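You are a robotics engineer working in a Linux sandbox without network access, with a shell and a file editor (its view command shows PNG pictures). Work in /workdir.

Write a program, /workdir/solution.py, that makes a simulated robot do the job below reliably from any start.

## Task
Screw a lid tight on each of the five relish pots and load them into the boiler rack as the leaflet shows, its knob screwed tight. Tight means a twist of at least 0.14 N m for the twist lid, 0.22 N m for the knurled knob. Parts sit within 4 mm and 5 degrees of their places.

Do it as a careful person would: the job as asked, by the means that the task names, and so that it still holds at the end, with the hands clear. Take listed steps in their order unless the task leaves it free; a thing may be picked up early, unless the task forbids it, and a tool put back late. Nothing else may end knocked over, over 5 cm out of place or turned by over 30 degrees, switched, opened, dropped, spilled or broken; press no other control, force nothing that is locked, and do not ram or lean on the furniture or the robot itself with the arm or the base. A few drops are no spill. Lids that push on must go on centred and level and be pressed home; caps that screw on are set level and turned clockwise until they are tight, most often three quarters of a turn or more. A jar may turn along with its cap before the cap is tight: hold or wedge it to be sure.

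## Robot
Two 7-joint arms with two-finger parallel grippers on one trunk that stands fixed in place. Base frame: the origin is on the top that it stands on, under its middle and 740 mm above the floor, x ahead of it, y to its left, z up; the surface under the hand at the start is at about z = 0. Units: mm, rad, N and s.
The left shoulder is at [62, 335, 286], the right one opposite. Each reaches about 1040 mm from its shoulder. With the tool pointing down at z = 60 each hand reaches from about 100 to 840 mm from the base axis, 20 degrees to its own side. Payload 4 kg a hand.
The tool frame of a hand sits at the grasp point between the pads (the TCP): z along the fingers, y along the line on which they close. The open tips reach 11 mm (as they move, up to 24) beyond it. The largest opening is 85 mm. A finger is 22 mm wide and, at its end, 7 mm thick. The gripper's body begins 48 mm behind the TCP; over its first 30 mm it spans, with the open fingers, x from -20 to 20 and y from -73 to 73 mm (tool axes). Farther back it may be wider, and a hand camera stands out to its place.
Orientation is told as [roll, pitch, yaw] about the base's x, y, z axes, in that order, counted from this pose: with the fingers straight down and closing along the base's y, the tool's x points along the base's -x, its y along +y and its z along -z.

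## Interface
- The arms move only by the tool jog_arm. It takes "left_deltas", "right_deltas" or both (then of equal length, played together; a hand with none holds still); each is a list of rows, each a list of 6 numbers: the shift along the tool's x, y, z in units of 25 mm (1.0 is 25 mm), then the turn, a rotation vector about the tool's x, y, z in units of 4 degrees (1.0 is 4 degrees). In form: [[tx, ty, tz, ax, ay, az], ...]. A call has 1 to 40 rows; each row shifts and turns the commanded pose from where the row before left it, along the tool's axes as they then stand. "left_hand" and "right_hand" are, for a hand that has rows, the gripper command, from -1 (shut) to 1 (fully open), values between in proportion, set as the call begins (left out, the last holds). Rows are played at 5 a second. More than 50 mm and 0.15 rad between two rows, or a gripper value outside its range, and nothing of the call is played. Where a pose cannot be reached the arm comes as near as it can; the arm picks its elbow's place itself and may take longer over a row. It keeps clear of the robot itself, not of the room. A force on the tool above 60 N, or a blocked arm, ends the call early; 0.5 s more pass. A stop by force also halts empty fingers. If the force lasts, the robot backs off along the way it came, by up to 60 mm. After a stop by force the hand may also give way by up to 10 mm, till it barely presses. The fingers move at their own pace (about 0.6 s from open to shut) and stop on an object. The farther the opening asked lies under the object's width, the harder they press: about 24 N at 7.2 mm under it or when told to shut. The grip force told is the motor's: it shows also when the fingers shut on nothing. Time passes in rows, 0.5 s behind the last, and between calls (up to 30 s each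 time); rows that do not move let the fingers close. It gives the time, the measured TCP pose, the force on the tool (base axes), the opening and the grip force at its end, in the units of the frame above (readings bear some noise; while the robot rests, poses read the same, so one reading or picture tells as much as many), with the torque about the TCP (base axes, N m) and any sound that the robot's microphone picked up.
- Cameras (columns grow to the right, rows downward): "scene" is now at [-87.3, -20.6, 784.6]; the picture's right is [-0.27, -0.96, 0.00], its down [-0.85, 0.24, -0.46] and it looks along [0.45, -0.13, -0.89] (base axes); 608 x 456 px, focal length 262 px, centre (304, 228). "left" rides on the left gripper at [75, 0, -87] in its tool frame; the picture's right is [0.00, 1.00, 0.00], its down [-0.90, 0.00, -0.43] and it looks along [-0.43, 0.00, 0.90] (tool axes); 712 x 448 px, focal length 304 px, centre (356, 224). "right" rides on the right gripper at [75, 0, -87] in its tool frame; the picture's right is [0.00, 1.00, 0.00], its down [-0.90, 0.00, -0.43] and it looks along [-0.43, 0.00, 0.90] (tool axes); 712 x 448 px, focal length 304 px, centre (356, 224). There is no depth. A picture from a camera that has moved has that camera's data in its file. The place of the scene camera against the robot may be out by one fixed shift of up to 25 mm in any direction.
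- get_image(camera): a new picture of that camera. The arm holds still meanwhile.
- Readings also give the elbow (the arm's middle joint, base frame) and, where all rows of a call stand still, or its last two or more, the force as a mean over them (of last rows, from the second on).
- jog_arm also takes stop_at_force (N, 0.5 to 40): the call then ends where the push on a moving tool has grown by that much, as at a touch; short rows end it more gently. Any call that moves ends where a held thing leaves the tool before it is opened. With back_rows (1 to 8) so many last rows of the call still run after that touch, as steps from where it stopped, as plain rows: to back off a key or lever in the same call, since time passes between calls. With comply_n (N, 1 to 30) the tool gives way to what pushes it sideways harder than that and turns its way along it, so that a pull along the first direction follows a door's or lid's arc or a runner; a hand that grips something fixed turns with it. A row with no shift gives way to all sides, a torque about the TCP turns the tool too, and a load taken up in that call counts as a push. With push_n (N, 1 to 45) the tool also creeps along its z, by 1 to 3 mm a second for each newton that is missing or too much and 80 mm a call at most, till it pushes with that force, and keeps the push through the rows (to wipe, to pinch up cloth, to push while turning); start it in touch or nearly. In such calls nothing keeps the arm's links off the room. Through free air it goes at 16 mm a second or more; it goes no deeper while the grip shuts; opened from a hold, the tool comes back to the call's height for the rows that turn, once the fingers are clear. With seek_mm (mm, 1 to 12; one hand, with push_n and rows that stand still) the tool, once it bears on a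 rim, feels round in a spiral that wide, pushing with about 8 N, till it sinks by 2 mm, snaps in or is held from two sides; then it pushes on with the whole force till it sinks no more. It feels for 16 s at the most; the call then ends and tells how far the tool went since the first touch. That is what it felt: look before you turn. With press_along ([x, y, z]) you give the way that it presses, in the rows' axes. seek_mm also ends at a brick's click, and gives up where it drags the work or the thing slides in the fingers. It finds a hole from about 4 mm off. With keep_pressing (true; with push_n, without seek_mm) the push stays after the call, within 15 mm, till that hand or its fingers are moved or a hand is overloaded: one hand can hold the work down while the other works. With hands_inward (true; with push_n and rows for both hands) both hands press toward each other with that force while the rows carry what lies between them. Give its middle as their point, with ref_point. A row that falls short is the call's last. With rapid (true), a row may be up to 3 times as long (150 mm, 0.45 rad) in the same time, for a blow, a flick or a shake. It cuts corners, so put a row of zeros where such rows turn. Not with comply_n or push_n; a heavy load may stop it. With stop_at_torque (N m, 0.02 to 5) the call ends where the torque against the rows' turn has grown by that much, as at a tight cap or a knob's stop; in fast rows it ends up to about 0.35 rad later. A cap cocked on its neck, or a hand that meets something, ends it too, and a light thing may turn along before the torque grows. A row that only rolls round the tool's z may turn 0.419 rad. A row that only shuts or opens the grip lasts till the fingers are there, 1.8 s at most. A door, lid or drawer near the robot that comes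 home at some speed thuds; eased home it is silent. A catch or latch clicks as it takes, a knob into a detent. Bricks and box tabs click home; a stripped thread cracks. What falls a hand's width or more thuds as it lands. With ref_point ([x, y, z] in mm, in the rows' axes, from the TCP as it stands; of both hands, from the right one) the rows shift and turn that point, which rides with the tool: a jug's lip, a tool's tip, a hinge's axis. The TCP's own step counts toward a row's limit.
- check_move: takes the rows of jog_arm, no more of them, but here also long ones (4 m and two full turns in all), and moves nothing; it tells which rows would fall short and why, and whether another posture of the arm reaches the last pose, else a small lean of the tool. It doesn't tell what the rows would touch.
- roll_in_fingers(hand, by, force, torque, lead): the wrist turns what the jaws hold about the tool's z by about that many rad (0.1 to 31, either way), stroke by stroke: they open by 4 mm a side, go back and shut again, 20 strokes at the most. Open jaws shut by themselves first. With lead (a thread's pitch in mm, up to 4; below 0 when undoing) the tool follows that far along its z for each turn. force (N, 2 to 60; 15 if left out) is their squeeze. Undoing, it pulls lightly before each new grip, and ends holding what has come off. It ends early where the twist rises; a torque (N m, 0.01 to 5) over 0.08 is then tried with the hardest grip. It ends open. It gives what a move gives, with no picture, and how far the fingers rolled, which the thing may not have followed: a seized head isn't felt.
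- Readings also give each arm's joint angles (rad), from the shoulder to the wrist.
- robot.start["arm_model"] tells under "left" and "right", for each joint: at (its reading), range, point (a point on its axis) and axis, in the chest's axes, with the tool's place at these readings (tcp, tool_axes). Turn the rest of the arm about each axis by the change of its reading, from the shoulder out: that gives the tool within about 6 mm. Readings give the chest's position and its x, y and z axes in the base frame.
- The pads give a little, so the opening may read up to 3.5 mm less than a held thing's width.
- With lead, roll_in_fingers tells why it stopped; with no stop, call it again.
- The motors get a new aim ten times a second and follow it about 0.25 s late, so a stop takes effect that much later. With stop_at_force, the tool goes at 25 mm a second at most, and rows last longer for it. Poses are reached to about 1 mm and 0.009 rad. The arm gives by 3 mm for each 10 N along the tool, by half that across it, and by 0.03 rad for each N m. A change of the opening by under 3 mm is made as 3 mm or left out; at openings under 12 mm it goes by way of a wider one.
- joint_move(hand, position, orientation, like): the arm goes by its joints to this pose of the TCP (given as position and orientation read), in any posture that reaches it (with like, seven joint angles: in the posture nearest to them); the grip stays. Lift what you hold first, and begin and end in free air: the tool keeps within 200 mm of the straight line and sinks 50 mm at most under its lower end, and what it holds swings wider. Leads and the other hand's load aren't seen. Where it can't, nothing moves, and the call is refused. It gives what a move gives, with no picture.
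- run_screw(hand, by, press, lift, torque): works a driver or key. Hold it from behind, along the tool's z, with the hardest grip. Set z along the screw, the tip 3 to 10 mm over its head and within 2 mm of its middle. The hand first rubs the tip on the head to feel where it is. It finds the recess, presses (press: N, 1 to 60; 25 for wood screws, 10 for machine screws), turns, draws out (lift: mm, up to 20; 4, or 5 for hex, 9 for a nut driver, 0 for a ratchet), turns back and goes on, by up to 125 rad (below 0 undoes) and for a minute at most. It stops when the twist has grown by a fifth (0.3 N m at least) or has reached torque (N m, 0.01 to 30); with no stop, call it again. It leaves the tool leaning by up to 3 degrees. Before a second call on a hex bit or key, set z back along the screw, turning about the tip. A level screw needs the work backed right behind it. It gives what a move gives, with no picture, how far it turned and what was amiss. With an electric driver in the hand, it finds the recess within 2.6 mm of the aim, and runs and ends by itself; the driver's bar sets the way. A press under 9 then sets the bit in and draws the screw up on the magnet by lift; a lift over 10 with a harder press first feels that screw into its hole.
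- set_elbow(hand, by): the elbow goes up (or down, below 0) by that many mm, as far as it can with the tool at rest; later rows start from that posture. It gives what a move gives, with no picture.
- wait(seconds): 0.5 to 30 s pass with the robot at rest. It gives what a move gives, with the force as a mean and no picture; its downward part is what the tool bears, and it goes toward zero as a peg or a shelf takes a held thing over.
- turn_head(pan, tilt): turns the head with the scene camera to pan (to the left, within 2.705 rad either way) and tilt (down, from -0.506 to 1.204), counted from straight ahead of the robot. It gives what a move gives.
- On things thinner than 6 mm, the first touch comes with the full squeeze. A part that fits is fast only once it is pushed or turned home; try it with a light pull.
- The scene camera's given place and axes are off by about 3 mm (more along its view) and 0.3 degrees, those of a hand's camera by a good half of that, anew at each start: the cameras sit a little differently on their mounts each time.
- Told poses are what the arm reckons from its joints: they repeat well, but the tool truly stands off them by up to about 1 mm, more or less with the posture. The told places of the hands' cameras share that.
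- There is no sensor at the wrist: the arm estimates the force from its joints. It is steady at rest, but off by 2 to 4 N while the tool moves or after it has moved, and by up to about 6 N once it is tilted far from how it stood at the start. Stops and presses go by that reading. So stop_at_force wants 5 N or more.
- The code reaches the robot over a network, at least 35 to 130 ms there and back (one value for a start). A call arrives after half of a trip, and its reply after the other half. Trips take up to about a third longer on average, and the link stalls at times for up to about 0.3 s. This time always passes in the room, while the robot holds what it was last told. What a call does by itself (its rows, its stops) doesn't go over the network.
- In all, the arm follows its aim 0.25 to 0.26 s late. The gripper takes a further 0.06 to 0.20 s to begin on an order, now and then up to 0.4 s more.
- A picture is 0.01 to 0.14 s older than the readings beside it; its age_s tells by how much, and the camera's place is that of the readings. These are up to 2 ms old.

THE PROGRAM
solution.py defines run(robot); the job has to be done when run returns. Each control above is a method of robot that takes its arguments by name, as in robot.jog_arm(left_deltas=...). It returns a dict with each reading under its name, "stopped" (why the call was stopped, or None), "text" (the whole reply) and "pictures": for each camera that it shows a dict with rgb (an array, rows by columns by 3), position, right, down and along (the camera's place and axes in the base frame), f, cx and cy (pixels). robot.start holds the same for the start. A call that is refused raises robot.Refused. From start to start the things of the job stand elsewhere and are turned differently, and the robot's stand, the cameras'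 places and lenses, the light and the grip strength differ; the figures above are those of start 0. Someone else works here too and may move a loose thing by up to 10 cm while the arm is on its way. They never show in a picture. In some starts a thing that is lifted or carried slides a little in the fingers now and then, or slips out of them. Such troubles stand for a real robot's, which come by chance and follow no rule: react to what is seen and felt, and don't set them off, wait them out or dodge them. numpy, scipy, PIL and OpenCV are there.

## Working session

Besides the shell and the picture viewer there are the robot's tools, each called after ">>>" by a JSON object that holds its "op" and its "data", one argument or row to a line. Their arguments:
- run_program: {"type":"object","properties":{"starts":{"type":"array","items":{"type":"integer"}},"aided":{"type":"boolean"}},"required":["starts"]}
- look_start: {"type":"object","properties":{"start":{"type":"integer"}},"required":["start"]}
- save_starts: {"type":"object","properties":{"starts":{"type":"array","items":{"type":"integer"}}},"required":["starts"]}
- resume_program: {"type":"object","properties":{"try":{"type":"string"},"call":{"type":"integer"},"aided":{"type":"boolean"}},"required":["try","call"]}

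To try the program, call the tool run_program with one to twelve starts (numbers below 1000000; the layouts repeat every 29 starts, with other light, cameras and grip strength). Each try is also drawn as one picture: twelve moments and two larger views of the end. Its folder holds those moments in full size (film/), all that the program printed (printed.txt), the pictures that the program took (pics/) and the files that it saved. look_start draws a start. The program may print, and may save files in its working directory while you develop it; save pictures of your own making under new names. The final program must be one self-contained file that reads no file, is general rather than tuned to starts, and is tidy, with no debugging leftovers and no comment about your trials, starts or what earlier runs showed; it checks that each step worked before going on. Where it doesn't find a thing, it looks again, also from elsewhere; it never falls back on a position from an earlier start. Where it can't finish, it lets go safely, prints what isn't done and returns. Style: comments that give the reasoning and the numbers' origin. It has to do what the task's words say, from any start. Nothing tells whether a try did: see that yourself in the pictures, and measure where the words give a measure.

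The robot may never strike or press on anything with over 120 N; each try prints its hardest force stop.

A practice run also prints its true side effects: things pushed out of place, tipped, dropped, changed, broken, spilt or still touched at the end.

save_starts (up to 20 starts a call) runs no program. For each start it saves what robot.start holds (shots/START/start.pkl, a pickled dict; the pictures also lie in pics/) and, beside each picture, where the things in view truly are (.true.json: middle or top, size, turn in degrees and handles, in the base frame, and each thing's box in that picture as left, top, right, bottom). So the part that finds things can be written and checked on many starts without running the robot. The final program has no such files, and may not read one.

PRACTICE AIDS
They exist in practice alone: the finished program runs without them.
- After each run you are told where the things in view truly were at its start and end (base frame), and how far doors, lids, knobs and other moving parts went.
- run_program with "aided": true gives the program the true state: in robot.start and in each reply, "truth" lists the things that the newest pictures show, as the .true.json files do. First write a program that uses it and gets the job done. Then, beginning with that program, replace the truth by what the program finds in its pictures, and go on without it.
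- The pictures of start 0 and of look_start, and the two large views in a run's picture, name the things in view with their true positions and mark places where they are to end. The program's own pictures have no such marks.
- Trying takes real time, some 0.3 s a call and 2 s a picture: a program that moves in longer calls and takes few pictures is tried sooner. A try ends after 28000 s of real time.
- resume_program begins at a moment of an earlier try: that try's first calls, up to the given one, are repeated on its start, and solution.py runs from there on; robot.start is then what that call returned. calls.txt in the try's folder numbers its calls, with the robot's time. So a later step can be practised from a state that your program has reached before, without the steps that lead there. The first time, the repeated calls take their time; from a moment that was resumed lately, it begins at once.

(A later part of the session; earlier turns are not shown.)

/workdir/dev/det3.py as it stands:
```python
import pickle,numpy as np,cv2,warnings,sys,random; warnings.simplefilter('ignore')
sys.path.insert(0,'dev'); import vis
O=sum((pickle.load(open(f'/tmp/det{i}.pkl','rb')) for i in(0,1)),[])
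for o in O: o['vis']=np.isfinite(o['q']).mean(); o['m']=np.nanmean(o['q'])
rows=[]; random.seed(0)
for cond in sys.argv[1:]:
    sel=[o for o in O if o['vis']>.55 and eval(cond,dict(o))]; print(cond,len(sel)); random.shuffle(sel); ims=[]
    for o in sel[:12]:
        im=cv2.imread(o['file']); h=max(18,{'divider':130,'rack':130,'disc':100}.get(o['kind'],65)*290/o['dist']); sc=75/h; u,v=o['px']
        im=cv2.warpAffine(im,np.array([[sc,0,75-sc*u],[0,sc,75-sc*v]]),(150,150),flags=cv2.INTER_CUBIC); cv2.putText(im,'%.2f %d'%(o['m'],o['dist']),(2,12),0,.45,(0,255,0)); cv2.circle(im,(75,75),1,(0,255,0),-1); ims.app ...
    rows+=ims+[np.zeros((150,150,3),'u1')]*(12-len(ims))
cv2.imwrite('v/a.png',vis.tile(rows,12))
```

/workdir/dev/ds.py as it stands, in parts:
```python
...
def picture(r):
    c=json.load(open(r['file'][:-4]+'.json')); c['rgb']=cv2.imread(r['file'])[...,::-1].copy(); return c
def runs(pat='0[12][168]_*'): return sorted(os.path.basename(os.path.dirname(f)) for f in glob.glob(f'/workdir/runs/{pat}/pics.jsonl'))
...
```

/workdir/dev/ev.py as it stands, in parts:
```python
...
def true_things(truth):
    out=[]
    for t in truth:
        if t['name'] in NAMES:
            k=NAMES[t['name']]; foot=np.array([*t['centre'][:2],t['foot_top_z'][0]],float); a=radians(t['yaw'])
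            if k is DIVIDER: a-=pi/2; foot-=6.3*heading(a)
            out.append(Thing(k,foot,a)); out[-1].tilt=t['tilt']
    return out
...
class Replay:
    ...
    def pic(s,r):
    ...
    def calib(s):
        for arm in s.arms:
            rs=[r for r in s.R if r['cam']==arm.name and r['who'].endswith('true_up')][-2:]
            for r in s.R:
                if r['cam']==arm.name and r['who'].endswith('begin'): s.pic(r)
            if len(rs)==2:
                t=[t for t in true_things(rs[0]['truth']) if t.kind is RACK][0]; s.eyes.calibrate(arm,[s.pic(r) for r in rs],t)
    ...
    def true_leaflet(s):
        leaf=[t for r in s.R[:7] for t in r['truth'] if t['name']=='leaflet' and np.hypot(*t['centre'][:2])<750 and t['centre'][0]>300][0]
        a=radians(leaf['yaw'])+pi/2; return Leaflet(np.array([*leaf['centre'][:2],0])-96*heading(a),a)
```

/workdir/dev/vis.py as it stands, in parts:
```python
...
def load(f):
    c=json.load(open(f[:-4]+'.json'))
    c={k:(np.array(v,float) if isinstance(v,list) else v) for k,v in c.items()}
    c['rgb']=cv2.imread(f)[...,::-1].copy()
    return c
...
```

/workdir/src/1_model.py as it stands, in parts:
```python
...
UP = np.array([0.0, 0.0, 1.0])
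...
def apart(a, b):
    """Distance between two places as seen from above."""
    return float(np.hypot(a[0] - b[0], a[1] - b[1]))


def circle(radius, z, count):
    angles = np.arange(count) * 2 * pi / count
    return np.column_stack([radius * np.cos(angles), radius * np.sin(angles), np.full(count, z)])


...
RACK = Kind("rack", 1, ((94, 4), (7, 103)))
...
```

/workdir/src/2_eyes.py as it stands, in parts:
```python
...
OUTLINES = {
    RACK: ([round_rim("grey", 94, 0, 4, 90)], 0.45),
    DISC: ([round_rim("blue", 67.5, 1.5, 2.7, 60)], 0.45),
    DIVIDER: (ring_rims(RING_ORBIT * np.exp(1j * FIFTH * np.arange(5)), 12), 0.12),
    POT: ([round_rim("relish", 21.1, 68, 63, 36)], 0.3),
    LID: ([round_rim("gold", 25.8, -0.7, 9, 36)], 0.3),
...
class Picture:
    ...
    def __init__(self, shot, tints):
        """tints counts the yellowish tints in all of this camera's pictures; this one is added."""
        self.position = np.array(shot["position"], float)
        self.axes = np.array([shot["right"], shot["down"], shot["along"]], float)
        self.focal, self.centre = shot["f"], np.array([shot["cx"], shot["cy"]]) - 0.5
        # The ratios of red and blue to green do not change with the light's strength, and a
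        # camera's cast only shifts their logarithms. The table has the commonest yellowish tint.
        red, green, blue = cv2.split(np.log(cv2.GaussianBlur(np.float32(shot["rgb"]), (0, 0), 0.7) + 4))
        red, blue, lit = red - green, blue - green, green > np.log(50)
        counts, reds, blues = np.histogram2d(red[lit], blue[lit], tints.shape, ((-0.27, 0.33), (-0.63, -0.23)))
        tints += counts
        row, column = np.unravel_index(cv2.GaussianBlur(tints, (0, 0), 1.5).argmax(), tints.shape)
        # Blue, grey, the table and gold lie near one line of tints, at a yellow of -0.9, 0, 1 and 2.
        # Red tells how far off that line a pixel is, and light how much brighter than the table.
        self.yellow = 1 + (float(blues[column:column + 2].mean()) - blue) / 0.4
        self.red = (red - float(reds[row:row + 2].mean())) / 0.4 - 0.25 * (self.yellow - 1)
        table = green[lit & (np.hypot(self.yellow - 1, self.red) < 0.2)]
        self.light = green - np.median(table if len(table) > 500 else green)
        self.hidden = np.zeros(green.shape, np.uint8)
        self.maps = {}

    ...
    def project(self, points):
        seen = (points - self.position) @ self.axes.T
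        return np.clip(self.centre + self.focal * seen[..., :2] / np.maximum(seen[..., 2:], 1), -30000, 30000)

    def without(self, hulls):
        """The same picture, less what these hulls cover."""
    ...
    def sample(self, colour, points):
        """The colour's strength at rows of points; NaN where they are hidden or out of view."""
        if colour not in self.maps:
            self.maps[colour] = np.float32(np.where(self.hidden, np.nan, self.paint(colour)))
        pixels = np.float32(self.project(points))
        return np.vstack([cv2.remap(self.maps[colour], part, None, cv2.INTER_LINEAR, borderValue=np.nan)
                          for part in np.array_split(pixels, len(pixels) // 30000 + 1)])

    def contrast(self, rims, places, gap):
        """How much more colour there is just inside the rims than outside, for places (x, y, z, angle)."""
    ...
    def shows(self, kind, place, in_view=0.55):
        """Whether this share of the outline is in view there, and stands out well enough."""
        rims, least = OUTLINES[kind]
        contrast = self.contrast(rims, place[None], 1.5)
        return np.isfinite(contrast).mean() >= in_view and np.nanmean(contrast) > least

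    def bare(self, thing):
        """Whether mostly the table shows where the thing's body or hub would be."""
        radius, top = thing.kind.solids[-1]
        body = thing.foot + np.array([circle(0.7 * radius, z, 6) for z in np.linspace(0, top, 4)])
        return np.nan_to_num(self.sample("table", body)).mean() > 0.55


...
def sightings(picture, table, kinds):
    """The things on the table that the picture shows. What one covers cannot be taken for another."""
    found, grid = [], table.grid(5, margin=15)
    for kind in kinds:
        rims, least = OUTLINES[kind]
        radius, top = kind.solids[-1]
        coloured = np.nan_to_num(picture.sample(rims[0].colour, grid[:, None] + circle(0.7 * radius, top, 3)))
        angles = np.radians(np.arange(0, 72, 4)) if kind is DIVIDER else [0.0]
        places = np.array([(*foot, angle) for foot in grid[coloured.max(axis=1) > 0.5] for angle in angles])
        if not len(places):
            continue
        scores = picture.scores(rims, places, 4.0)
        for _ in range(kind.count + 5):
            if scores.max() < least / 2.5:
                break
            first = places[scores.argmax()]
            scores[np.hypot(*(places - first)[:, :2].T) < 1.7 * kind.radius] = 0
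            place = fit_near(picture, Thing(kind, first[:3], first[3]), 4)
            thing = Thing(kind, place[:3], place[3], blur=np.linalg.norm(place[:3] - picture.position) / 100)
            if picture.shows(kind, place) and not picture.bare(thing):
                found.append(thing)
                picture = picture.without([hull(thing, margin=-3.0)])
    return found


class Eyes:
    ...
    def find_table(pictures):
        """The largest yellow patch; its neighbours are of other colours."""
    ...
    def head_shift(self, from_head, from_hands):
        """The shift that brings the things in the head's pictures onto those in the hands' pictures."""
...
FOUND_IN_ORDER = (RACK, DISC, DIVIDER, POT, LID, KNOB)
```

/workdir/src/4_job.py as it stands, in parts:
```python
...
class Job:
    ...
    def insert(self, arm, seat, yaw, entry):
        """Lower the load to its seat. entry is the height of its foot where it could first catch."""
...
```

View /workdir/v/a.png

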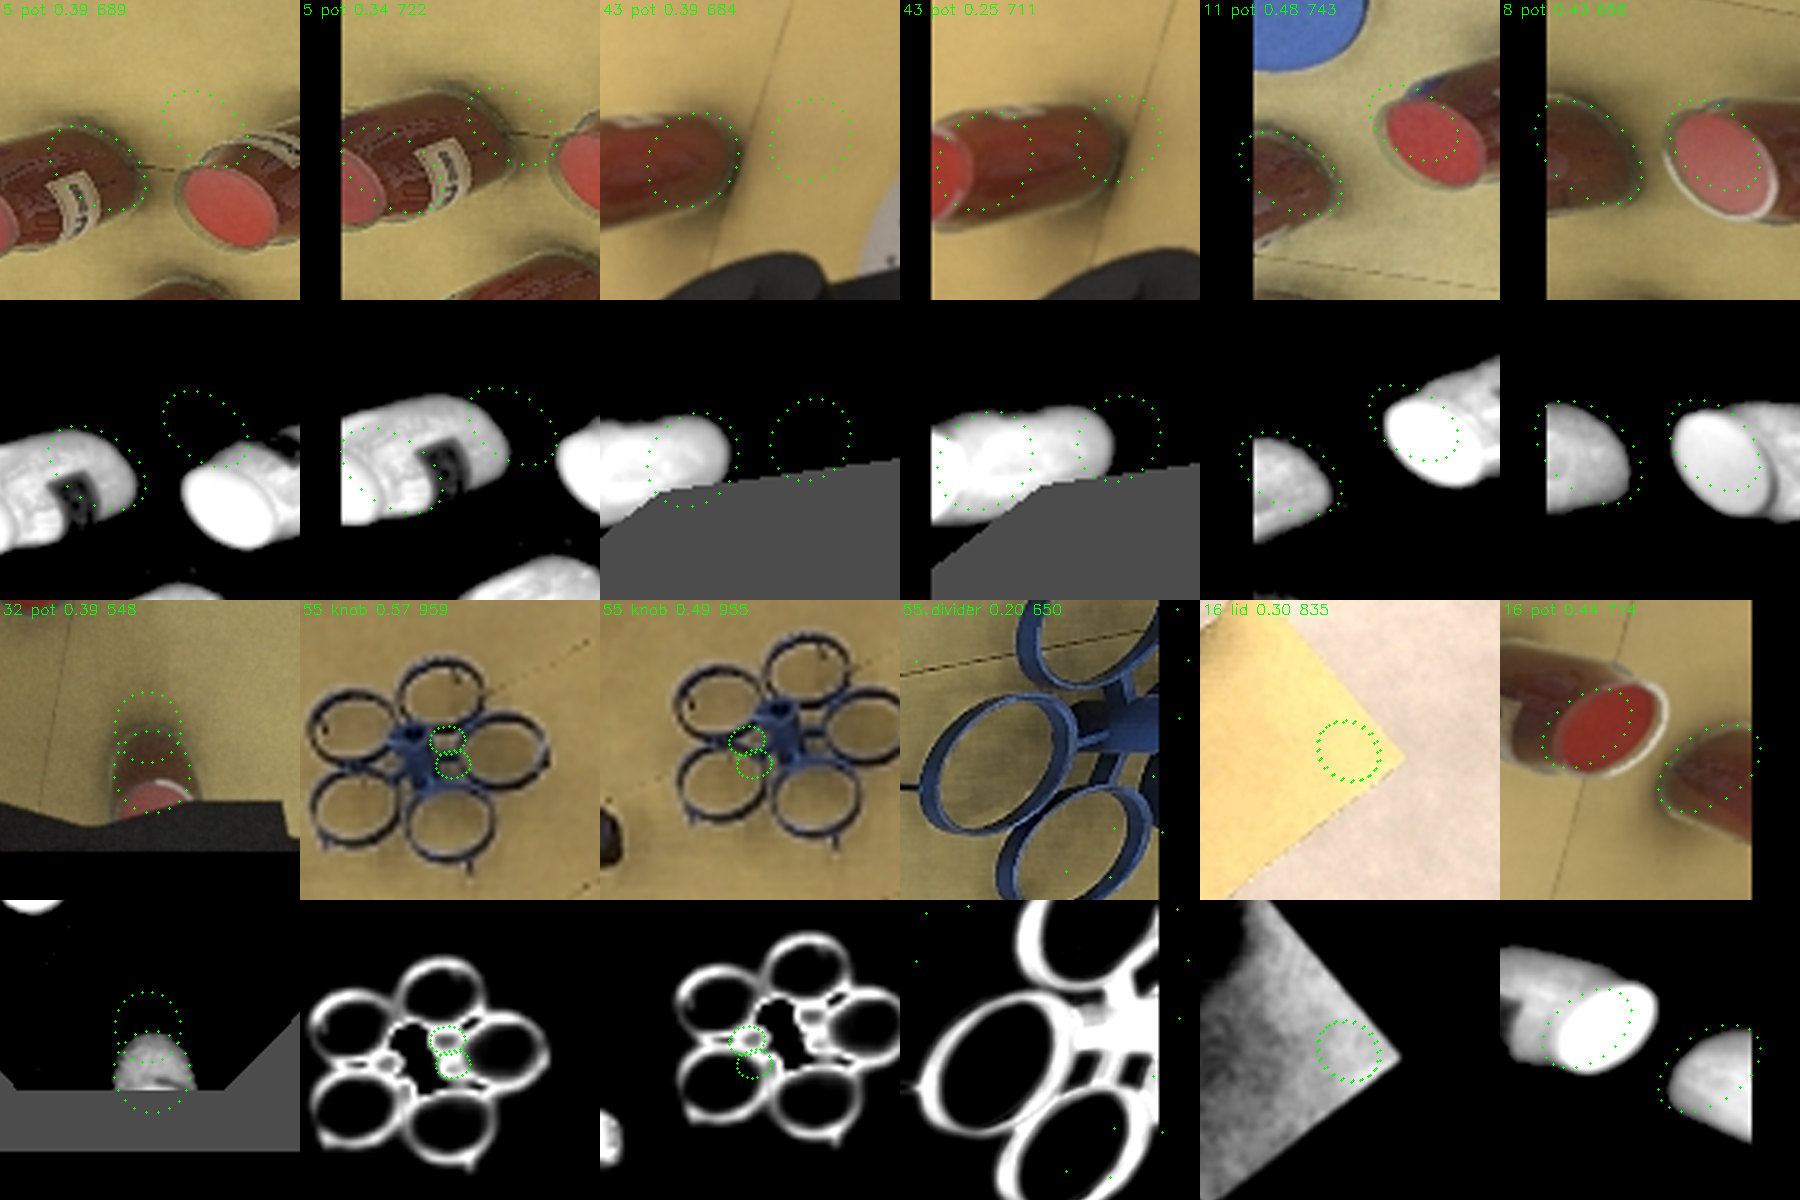

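```bash
cd /workdir; python - <<'E'
s=open('/workdir/src/2_eyes.py').read()
s=s.replace('''        table = green[lit & (np.hypot(self.yellow - 1, self.red) < 0.2)]
        self.light = green - np.median(table if len(table) > 500 else green)
''','''        table = np.float32(lit & (np.hypot(self.yellow - 1, self.red) < 0.2))
        usual = (green * (table + 1e-3)).sum() / (table + 1e-3).sum()
        self.light = green - (cv2.blur(green * table, (121, 121)) + 0.02 * usual) / (cv2.blur(table, (121, 121)) + 0.02)
''').replace("how much brighter than the table.","how much brighter than the table nearby.")
s=s.replace("if picture.shows(kind, place) and not picture.bare(thing):","if picture.shows(kind, place, in_view=0.85) and not picture.bare(thing):")
open('/workdir/src/2_eyes.py','w').write(s)
E
cat > dev/det.py <<'E'
import sys; sys.path.insert(0,'dev')
from ev import *
import pickle
warnings.simplefilter('ignore')
out=[]; part=int(sys.argv[1]); rng=np.random.default_rng(0)
for run in runs('0[12][1238]_*')[part::2]:
    X=Replay(run); X.calib(); X.room.leaflet=X.true_leaflet()
    P=[X.pic(r) for r in X.R[:7]]; X.room.table=X.eyes.find_table(P); X.eyes.shifts['scene']=X.eyes.head_shift(P[:3],P[3:])
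    for r in X.R:
        w=r['who'].split('/')[-1]
        if w not in('begin','from_head','true_up','search','pick') or (w=='pick' and (r['read']['grip_width']<80 or rng.random()<.4)): continue
        p=X.pic(r); tt=true_things(r['truth']); loaded=[t for t in tt if t.foot[2]>2]
        p=p.without(map(hull,loaded)); t0=time.time(); F=sightings(p,X.room.table,[k for k in FOUND_IN_ORDER if k is not RACK or not loaded]); dt=time.time()-t0
        def rec(t,tp,err=0):
            rad,top=t.kind.solids[0]
            out.append(dict(kind=t.kind.name,w=w,tp=tp,err=err,q=p.contrast(OUTLINES[t.kind][0],np.array([[*t.foot,t.angle]]),1.5)[0],f=t.foot,file=r['file'],dist=np.linalg.norm(t.foot-p.position),px=p.project(t.foot+UP*t.kind.height/2),dt=dt,
              ar=np.nanmean(p.sample('table',(t.foot+circle(rad+9,top,24))[None])),bare=p.bare(t)))
        for o in F:
            e=min([apart(o.foot,t.foot) for t in tt if t.kind is o.kind]+[999]); rec(o,e<15,e)
        for t in tt:
            if t.foot[2]<2 and not(t.kind is RACK and loaded) and not any(o.kind is t.kind and apart(o.foot,t.foot)<15 for o in F): rec(t,None)
pickle.dump(out,open(f'/tmp/det{part}.pkl','wb'))
E
cat > dev/det2.py <<'E'
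import pickle,numpy as np,cv2,warnings; warnings.simplefilter('ignore')
O=sum((pickle.load(open(f'/tmp/det{i}.pkl','rb')) for i in(0,1)),[]); np.set_printoptions(precision=2,suppress=True)
print('dt',np.percentile([o['dt'] for o in O],[50,100]))
for k in ['rack','divider','pot','lid','disc','knob']:
    K=[o for o in O if o['kind']==k]; tp=[o for o in K if o['tp']]; fp=[o for o in K if o['tp']==False]; ms=[o for o in K if o['tp'] is None]
    print(k,'tp',len(tp),'fp',len(fp),'miss(vis)',sum(np.isfinite(o['q']).mean()>.9 for o in ms),'miss&bare',sum(o['bare'] for o in ms))
    print('   q',np.percentile([np.nanmean(o['q']) for o in tp],[0,2,10,50]),'around',np.percentile([o['ar'] for o in tp],[0,2,10,50]),'err/dist*100',np.percentile([o['err']/o['dist']*100 for o in tp],[50,90,99,100]))
    if fp: print('   FP q,around',np.array([(np.nanmean(o['q']),o['ar']) for o in fp[:14]]).tolist().__repr__()[:0],*['%.2f/%.2f'%(np.nanmean(o['q']),o['ar']) for o in sorted(fp,key=lambda o:-o['ar'])[:14]])
E
time (python dev/det.py 0 & python dev/det.py 1; wait); python dev/det2.py;  python dev/det3.py "kind=='lid' and tp is None and vis>.9" "kind=='knob' and tp==False and ar>.3" "kind=='knob' and tp is None and vis>.9" "kind=='pot' and tp==False" "kind=='pot' and tp is None and vis>.9" "kind=='divider' and not tp and vis>.9" "tp is None and bare"
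```

```text
dt [0.25 2.39]
rack tp 251 fp 0 miss(vis) 0 miss&bare 0
   q [0.58 0.64 0.7  0.81] around [0.93 0.98 1.   1.  ] err/dist*100 [0.37 0.69 0.93 1.13]
divider tp 111 fp 0 miss(vis) 18 miss&bare 0
   q [0.12 0.13 0.14 0.22] around [0.5  0.55 0.84 0.96] err/dist*100 [0.27 0.57 0.78 0.88]
pot tp 792 fp 13 miss(vis) 17 miss&bare 0
   q [0.33 0.45 0.51 0.68] around [0.11 0.48 0.63 0.76] err/dist*100 [0.3  0.62 0.95 1.21]
   FP q,around  0.39/0.79 0.43/0.77 0.44/0.77 0.47/0.76 0.31/0.73 0.40/0.66 0.39/0.66 0.39/0.65 0.41/0.61 0.57/0.60 0.54/0.56 0.35/0.00 0.42/0.00
lid tp 1040 fp 0 miss(vis) 5 miss&bare 0
   q [0.3  0.45 0.62 0.8 ] around [0.45 0.75 0.83 1.  ] err/dist*100 [0.34 0.66 1.14 1.87]
disc tp 138 fp 0 miss(vis) 0 miss&bare 0
   q [0.48 0.51 0.6  0.76] around [0.74 0.84 0.96 1.  ] err/dist*100 [0.32 0.63 0.99 1.35]
knob tp 211 fp 55 miss(vis) 0 miss&bare 0
   q [0.48 0.57 0.63 0.74] around [0.59 0.7  0.83 0.88] err/dist*100 [0.43 0.72 1.11 1.39]
   FP q,around  0.64/0.69 0.54/0.65 0.61/0.65 0.55/0.64 0.52/0.60 0.45/0.57 0.48/0.57 0.51/0.57 0.55/0.56 0.46/0.56 0.46/0.56 0.46/0.56 0.47/0.56 0.47/0.55
kind=='lid' and tp is None and vis>.9 5
kind=='knob' and tp==False and ar>.3 48
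kind=='knob' and tp is None and vis>.9 0
kind=='pot' and tp==False 13
kind=='pot' and tp is None and vis>.9 17
kind=='divider' and not tp and vis>.9 18
tp is None and bare 0
real	2m45.505s
user	4m54.614s
sys	0m2.617s
```

View /workdir/v/a.png

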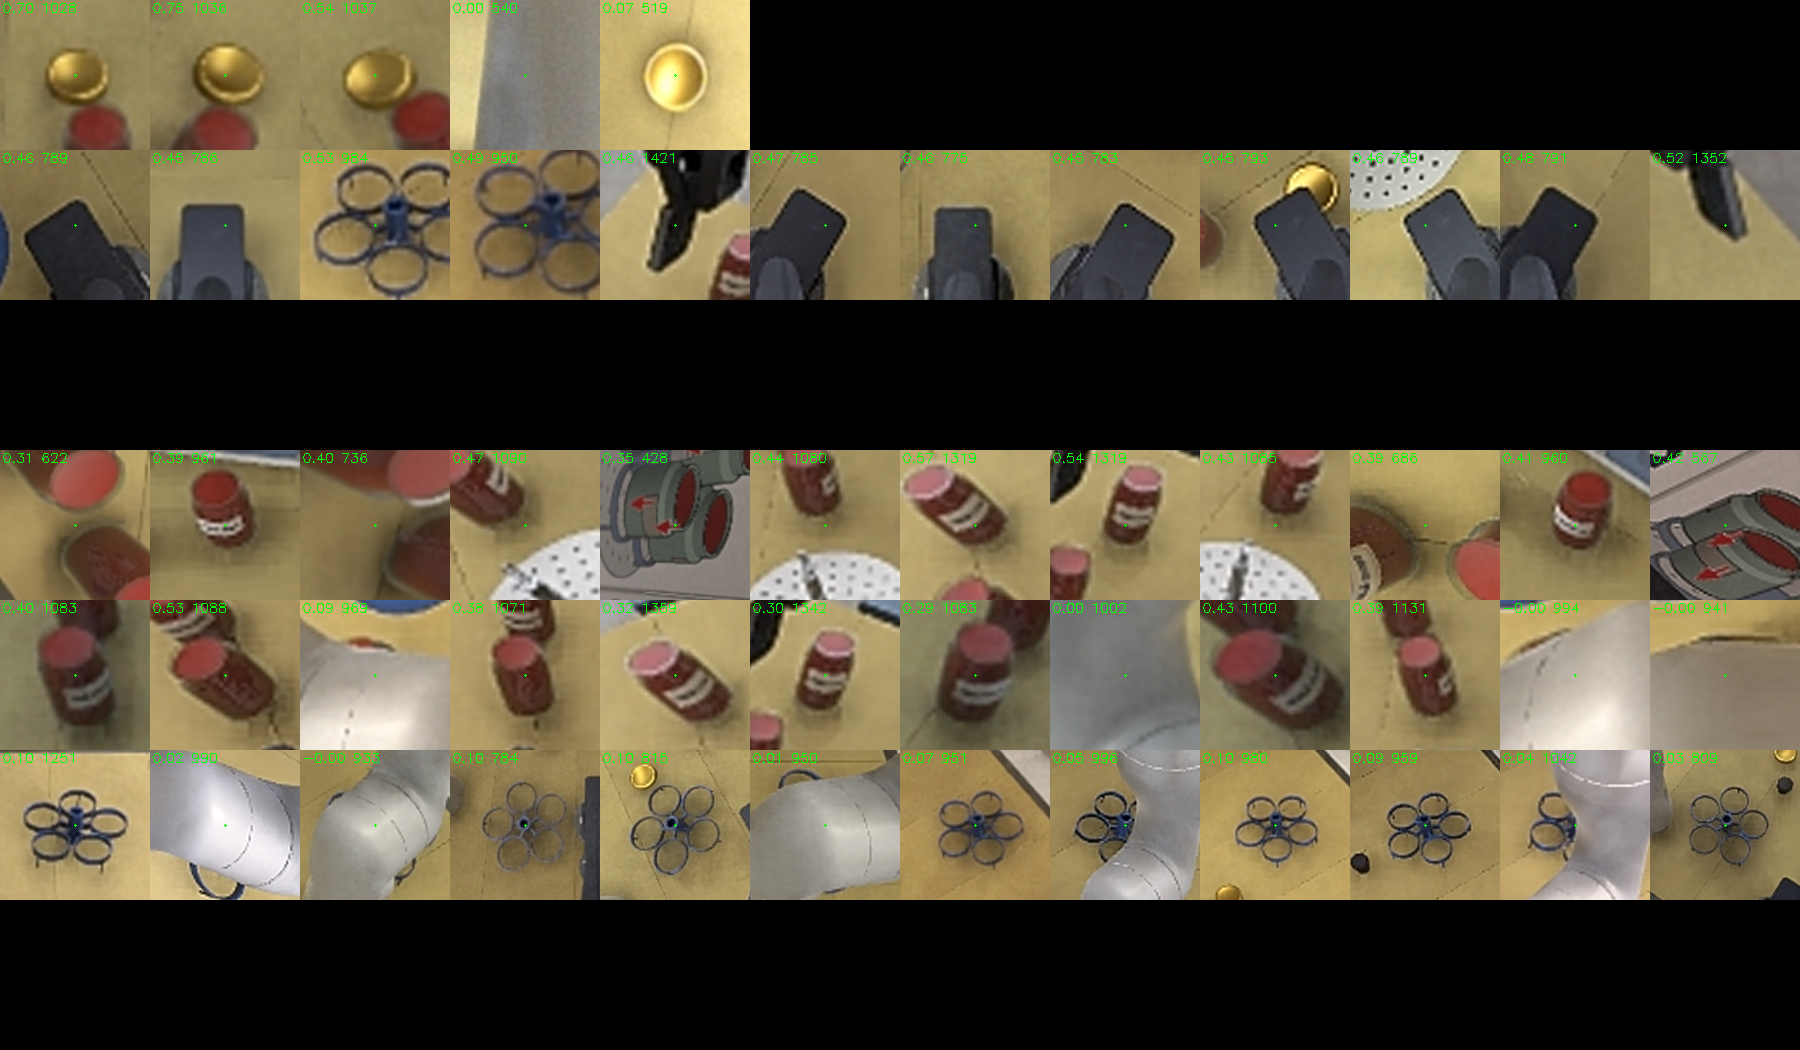

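```bash
cd /workdir && wc -l src/*.py && cat src/1_model.py
```

```text
  380 src/1_model.py
  371 src/2_eyes.py
   81 src/2_truth.py
  141 src/3_room.py
  648 src/4_job.py
   60 src/9_dev.py
 1681 total
"""Load the boiler rack in the leaflet's order: divider, pots, lids, clamp disc, knob.

Lengths are in mm, angles in rad, and places in the base frame, with the table at z = 0.
The parts' sizes were measured in close pictures and with the fingers' opening.
"""
import heapq
from collections import Counter, defaultdict
from copy import copy
from dataclasses import dataclass
from functools import lru_cache
from itertools import islice, pairwise, product
from math import acos, atan2, cos, pi, radians, sin, sqrt

import cv2
import numpy as np
from scipy.optimize import least_squares
from scipy.spatial.transform import Rotation

UP = np.array([0.0, 0.0, 1.0])


class Trouble(Exception):
    """A step did not go as it should; the message says how."""


def heading(angle):
    return np.array([cos(angle), sin(angle), 0.0])


def wrap(angle, period=2 * pi):
    return (angle + period / 2) % period - period / 2


def apart(a, b):
    """Distance between two places as seen from above."""
    return float(np.hypot(a[0] - b[0], a[1] - b[1]))


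def circle(radius, z, count):
    angles = np.arange(count) * 2 * pi / count
    return np.column_stack([radius * np.cos(angles), radius * np.sin(angles), np.full(count, z)])


# ---------------------------------------------------------------------------- the parts

@dataclass(frozen=True)
class Kind:
    name: str
    count: int
    solids: tuple        # stacked cylinders (radius, top) that enclose it
    width: float = 0.0   # what the opening reads when it is held
    tips: float = 0.0    # height of the fingertips over its foot when it is held

    @property
    def radius(self):
        return self.solids[0][0]

    @property
    def height(self):
        return self.solids[-1][1]


RACK = Kind("rack", 1, ((94, 4), (7, 103)))
# Taken by the hub, with the tips clear of the rings and the palm clear of the rack's stud.
DIVIDER = Kind("divider", 1, ((88, 29), (12.5, 52)), width=24, tips=33)
# Taken by the body, which ends 50 up, with the tips over the divider's rings.
POT = Kind("pot", 5, ((27, 68),), width=54, tips=33)
# The fingers thicken 5 mm over their tips; held so high, they pass over the neighbouring lids.
LID = Kind("lid", 5, ((26.5, 11),), width=52, tips=3.5)
DISC = Kind("disc", 1, ((69.5, 3), (13, 18)), width=26, tips=5)
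KNOB = Kind("knob", 1, ((18, 33),), width=36, tips=15)
KINDS = (RACK, DIVIDER, POT, LID, DISC, KNOB)
# A pot with its lid on is taken by the lid, with the tips just over the glass's shoulder.
CLOSED_POT = Kind("closed pot", 5, ((27, 70.3),), width=52, tips=53)

FIFTH = 2 * pi / 5
RING_ORBIT = 56.0              # from the divider's hub to the middle of a ring
RING_TO_HOLES = radians(-18)   # the leaflet shows the rings so far from the rack's straight rows of holes
PLATE_TOP, POST_TOP, STUD_TOP = 4.0, 75.0, 103.0
LID_STARTS, LID_HOME = 66.3, 63.3   # a lid's foot where its thread begins, and half a turn later
KNOB_STARTS, KNOB_HOME = 100.7, 93.0   # the same for the knob, which takes six turns
KNOB_PITCH = 1.25                   # M8


@dataclass(eq=False)
class Thing:
    kind: Kind
    foot: np.ndarray     # the middle of its underside
    angle: float = 0.0   # towards a ring (divider) or along a straight row of holes (rack)
    blur: float = 0.0    # how far off its place may be

    def ring(self, index):
        return self.foot + RING_ORBIT * heading(self.angle + index * FIFTH)


# ---------------------------------------------------------------------------- the arms

# From the robot's arm model: the shoulder, the three lengths from there to the TCP, and the
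# distances from shoulder to wrist that the elbow's range leaves, less a margin.
SHOULDER = np.array([60.0, 330.0, 286.0])
UPPER_ARM, FOREARM, HAND = 421.0, 314.0, 310.0
NEAREST, FARTHEST = 255.0, 722.0
WIDE_OPEN = 85.0
PAD_HALF_WIDTH = 11.0


def tip_reach(opening):
    """How far the fingertips lie beyond the TCP: they swing on 57 mm links, from 11 to 24."""
    return 10.7 + 0.96 * (sqrt(57.15 ** 2 - (opening / 2 - 4.9) ** 2) - 43)


@dataclass(frozen=True)
class Pose:
    """A tool pose whose fingers close level, so that a held thing stays upright.

    yaw is the heading of the camera's side; with lean the fingers point that way.
    """
    at: np.ndarray
    yaw: float
    lean: float = 0.0

    @property
    def axes(self):
        x = heading(self.yaw) * cos(self.lean) + UP * sin(self.lean)
        z = heading(self.yaw) * sin(self.lean) - UP * cos(self.lean)
        return np.column_stack([x, heading(self.yaw - pi / 2), z])

    def moved(self, shift):
        return Pose(self.at + shift, self.yaw, self.lean)

    def raised(self, by):
        return self.moved(UP * by)

    def level(self, z):
        return self.raised(z - self.at[2])

    def back(self, by):
        return self.moved(-by * self.axes[:, 2])


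def holding(kind, foot, yaw, lean):
    """The pose in which the pads' middle line, 10 mm behind the tips, crosses the thing's axis."""
    crossing = foot + UP * (kind.tips + PAD_HALF_WIDTH * abs(sin(lean)) + 10 * cos(lean))
    return Pose(crossing, yaw, lean).back(tip_reach(kind.width) - 10)


def line(start, end, step=40.0):
    """Poses along a straight move, within a row's limits of 50 mm and 0.15 rad."""
    shift, turn, tilt = end.at - start.at, wrap(end.yaw - start.yaw), end.lean - start.lean
    count = int(max(np.linalg.norm(shift) / step, np.hypot(turn, tilt) / 0.125)) + 1
    return [Pose(start.at + shift * s, start.yaw + turn * s, start.lean + tilt * s)
            for s in np.arange(1, count + 1) / count]


@lru_cache
def hand_spheres(opening):
    """Spheres (x, y, z, radius) in tool axes that stand for the fingers, body, camera and wrist."""
    tip, face = tip_reach(opening), opening / 2
    half = [(x, face + 3.5, tip - back, 3.5) for x in (-8, 0, 8) for back in (3.5, 12, 22, 33)]
    half += [(x, face + 9, tip - back, 5) for x in (-3, 3) for back in (10, 20, 30, 40)]
    half += [(x, face + out, tip - back, 8) for x in (-8, 8) for out, back in ((12, 44), (26, 50))]
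    half += [(x, y, z, 13) for x in (-8, 8) for y in (20, 40, 60) for z in (-60, -80)]
    half += [(x, y, -92, 20) for x in (50, 78) for y in (10, 30)]
    middle = [(0, 0, -60, 13), (0, 0, -105, 40)] + [(0, 0, z, 46) for z in (-150, -200, -250, -HAND)]
    return np.array(half + [(x, -y, z, r) for x, y, z, r in half] + middle, float)


@dataclass
class Load:
    thing: Thing
    offset: np.ndarray   # its foot in tool axes
    lean: float          # the tool's lean, with which it stands upright
    angle: float         # its angle less the tool's yaw


class Arm:
    def __init__(self, link, name):
        self.link, self.name = link, name
        self.side = 1 if name == "left" else -1
        self.shoulder = SHOULDER * [1, self.side, 1]
        self.load = None
        self.opening = self.opening_sent = WIDE_OPEN   # a new opening goes out with the next rows
        self.aim_at, self.aim_axes = self.at, self.axes

    def reading(self, name):
        return np.array(self.link.readings[f"{self.name}_{name}"], float)

    @property
    def at(self):
        return self.reading("position")

    @property
    def axes(self):
        return Rotation.from_euler("xyz", self.reading("orientation")).as_matrix() @ np.diag([-1.0, 1, -1])

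    @property
    def width(self):
        return float(self.reading("grip_width"))

    @property
    def twist(self):
        """The torque on the tool about the vertical. Its offset is steady only while the arm rests."""
        return float(self.reading("ft_torque")[2])

    @property
    def pose(self):
        """The commanded pose. The last joint's reading tells which way round the wrist is wound."""
        x, y, z = self.aim_axes.T
        roughly = self.azimuth(self.aim_at) - 0.7 * self.side * self.reading("joint angles")[6]
        return Pose(self.aim_at, roughly + wrap(atan2(y[0], -y[1]) - roughly), atan2(x[2], -z[2]))

    def azimuth(self, place):
        """The heading from the shoulder. With that yaw the last joint is in the middle of its range."""
        return atan2(place[1] - self.shoulder[1], place[0] - self.shoulder[0])

    def yaws(self, place, yaw, period, limit=radians(130)):
        """The yaws that differ from this by whole periods and twist the wrist within a limit, least first."""
        least = wrap(yaw - self.azimuth(place), period)
        twists = sorted(least + period * np.arange(-2, 3), key=abs)
        return [self.azimuth(place) + twist for twist in twists if abs(twist) <= limit]

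    def polar(self, pose):
        """A pose as seen from the shoulder: azimuth, distance, height, twist and lean."""
        azimuth = self.azimuth(pose.at)
        return np.array([azimuth, apart(pose.at, self.shoulder), pose.at[2], pose.yaw - azimuth, pose.lean])

    def cartesian(self, corner):
        azimuth, distance, z, twist, lean = corner
        return Pose(self.shoulder + distance * heading(azimuth), azimuth + twist, lean).level(z)

    def sweep(self, corners, step):
        """Poses that run evenly between polar corners: they stay in reach and within the wrist's stops."""
        poses = [self.cartesian(corners[0])]
        for a, b in zip(corners, corners[1:]):
            pieces = int(max(abs(b[0] - a[0]) / 0.3, abs(b[3] - a[3]) / 1.2)) + 1
            for corner in np.linspace(a, b, pieces + 1)[1:]:
                poses += line(poses[-1], self.cartesian(corner), step)
        return poses

    def joints(self, pose):
        """Elbow and wrist with the elbow straight up, or None if the pose is out of reach."""
        along = pose.axes[:, 2]
        wrist = pose.at - HAND * along
        span = np.linalg.norm(wrist - self.shoulder)
        if not NEAREST < span < FARTHEST or apart(wrist, self.shoulder) < 120:
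            return None
        out = (wrist - self.shoulder) / span
        up = (UP - out * out[2]) / sqrt(1 - out[2] ** 2)
        ahead = (span ** 2 + UPPER_ARM ** 2 - FOREARM ** 2) / (2 * span)
        elbow = self.shoulder + out * ahead + up * sqrt(UPPER_ARM ** 2 - ahead ** 2)
        # The wrist bends by 2.04 rad at most.
        return (elbow, wrist) if (wrist - elbow) @ along > FOREARM * cos(1.98) else None

    def spheres(self, pose, opening, load=None):
        """Spheres for the hand with its load and for the arm, or None if out of reach."""
        joints = self.joints(pose)
        if joints is None:
            return None
        hand = hand_spheres(opening).copy()
        hand[:, :3] = pose.at + hand[:, :3] @ pose.axes.T
        if load:
            foot = pose.at + pose.axes @ load.offset
            radius, top = load.thing.kind.solids[0]
            rim = [circle(r - 3, z, int(r / 3)) for r in np.arange(radius, 10, -20) for z in (3, top)]
            rim = foot + np.vstack(rim)
            hand = np.vstack([hand, np.column_stack([rim, np.full(len(rim), 3)])])
        elbow, wrist = joints
        links = np.vstack([np.linspace((self.shoulder + elbow) / 2, elbow, 5), np.linspace(elbow, wrist, 7)])
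        return hand, np.column_stack([links, np.full(len(links), 46)])

    def pose_for(self, foot, yaw):
        """The pose that puts the load's foot there."""
        pose = Pose(foot, yaw, self.load.lean)
        return pose.moved(-pose.axes @ self.load.offset)

    def load_foot(self):
        return self.at + self.axes @ self.load.offset

    def rows(self, poses):
        at, axes, rows = self.aim_at, self.aim_axes, []
        for pose in poses:
            turn = Rotation.from_matrix(axes.T @ pose.axes).as_rotvec(degrees=True)
            rows.append([*(axes.T @ (pose.at - at) / 25), *(turn / 4)])
            at, axes = pose.at, pose.axes
        return np.array(rows).tolist()

    def play(self, rows, **options):
        """Play rows and keep track of the commanded pose. Returns why it stopped, or None."""
        if self.opening != self.opening_sent:
            options[f"{self.name}_hand"] = 2 * self.opening / WIDE_OPEN - 1
        stopped = self.link.call("jog_arm", **{f"{self.name}_deltas": rows}, **options)["stopped"]
        self.opening_sent = self.opening
        for row in np.array(rows):
            self.aim_at = self.aim_at + self.aim_axes @ row[:3] * 25
            self.aim_axes = self.aim_axes @ Rotation.from_rotvec(row[3:] * 4, degrees=True).as_matrix()
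        # The tool scatters by half a mm round its aim, so a reading corrects the reckoned aim
        # only in part. After a stop or a larger miss the reading is all there is to go by.
        miss = Rotation.from_matrix(self.aim_axes.T @ self.axes).as_rotvec()
        lost = stopped or np.linalg.norm(self.at - self.aim_at) > 2 or np.linalg.norm(miss) > 0.02
        trust = 1.0 if lost else 0.3
        self.aim_at = self.aim_at + trust * (self.at - self.aim_at)
        self.aim_axes = self.aim_axes @ Rotation.from_rotvec(trust * miss).as_matrix()
        return stopped

    def follow(self, poses):
        """Move through free air. Two rows of rest at the end let the next picture be still."""
        poses = poses + poses[-1:] * 2
        for first in range(0, len(poses), 40):
            stopped = self.play(self.rows(poses[first:first + 40]))
            if stopped:
                raise Trouble(f"the {self.name} arm {stopped}")

    def go(self, *corners, step=30.0, within=4.0):
        """Move in straight lines, and correct until the tool is within so many mm of the last pose."""
        goal = corners[-1]
        for _ in range(4):
            self.follow([pose for a, b in zip((self.pose, *corners), corners) for pose in line(a, b, step)])
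            if np.linalg.norm(self.at - goal.at) < within:
                return
            corners = [goal]
        if np.linalg.norm(self.at - goal.at) > 4:
            raise Trouble(f"the {self.name} hand did not get to its aim")

    def feel(self, pose, step=2.0):
        """Move until something is touched; 7 N is over the 4 N that the estimate may be off."""
        step = max(step, np.linalg.norm(pose.at - self.aim_at) / 38)
        return bool(self.play(self.rows(line(self.pose, pose, step)), stop_at_force=7))

    def spin(self, angle, per_row, **options):
        """Turn clockwise, as seen from above, about the tool's own axis."""
        count = int(np.ceil(abs(angle) / per_row))
        return self.play([[0, 0, 0, 0, 0, float(np.degrees(angle)) / count / 4]] * count, **options)

    def press(self, force, **options):
        """Push straight down on the spot."""
        return self.play([[0] * 6] * 5, push_n=force, press_along=(-self.aim_axes[2]).tolist(), **options)

    def grip(self, opening):
        self.opening = opening
        self.play([[0] * 6] * 2)

    def can_follow(self, poses):
        """Ask the robot, which also knows its own body and its present posture."""
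        rows = self.rows(poses[:-1][::len(poses) // 39 + 1] + poses[-1:])
        return "every row is in reach" in self.link.call("check_move", **{f"{self.name}_deltas": rows})["text"]

    def lift_elbow(self):
        """Jogging lets the elbow stray sideways, towards the wall or the mast: bring it back up."""
        joints = self.joints(self.pose)
        if joints and np.linalg.norm(self.reading("elbow") - joints[0]) > 90:
            self.link.call("set_elbow", hand=self.name, by=300)
            self.aim_at, self.aim_axes = self.at, self.axes

    def unwind(self, pose):
        """Go by the joints to an upright pose, with the elbow up and the wrist untwisted."""
        elbow, wrist = self.joints(pose)
        upper, fore = (elbow - self.shoulder) / UPPER_ARM, (wrist - elbow) / FOREARM
        raised, bent = atan2(upper @ heading(pose.yaw), upper[2]), acos(upper @ fore)
        self.link.call("joint_move", hand=self.name, position=pose.at.tolist(),
                       orientation=[0, 0, wrap(pose.yaw + pi)],
                       like=[-self.side * pose.yaw, raised, 0, bent, 0, pi - raised - bent, 0])
        self.aim_at, self.aim_axes = self.at, self.axes


class Link:
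    """The robot and its newest readings."""

    def __init__(self, robot):
        self.robot, self.readings = robot, robot.start

    def call(self, control, **arguments):
        try:
            reply = getattr(self.robot, control)(**arguments)
        except self.robot.Refused as refusal:
            raise Trouble(f"{control} was refused: {refusal}") from refusal
        if "left_position" in reply:
            self.readings = reply
        return reply
```

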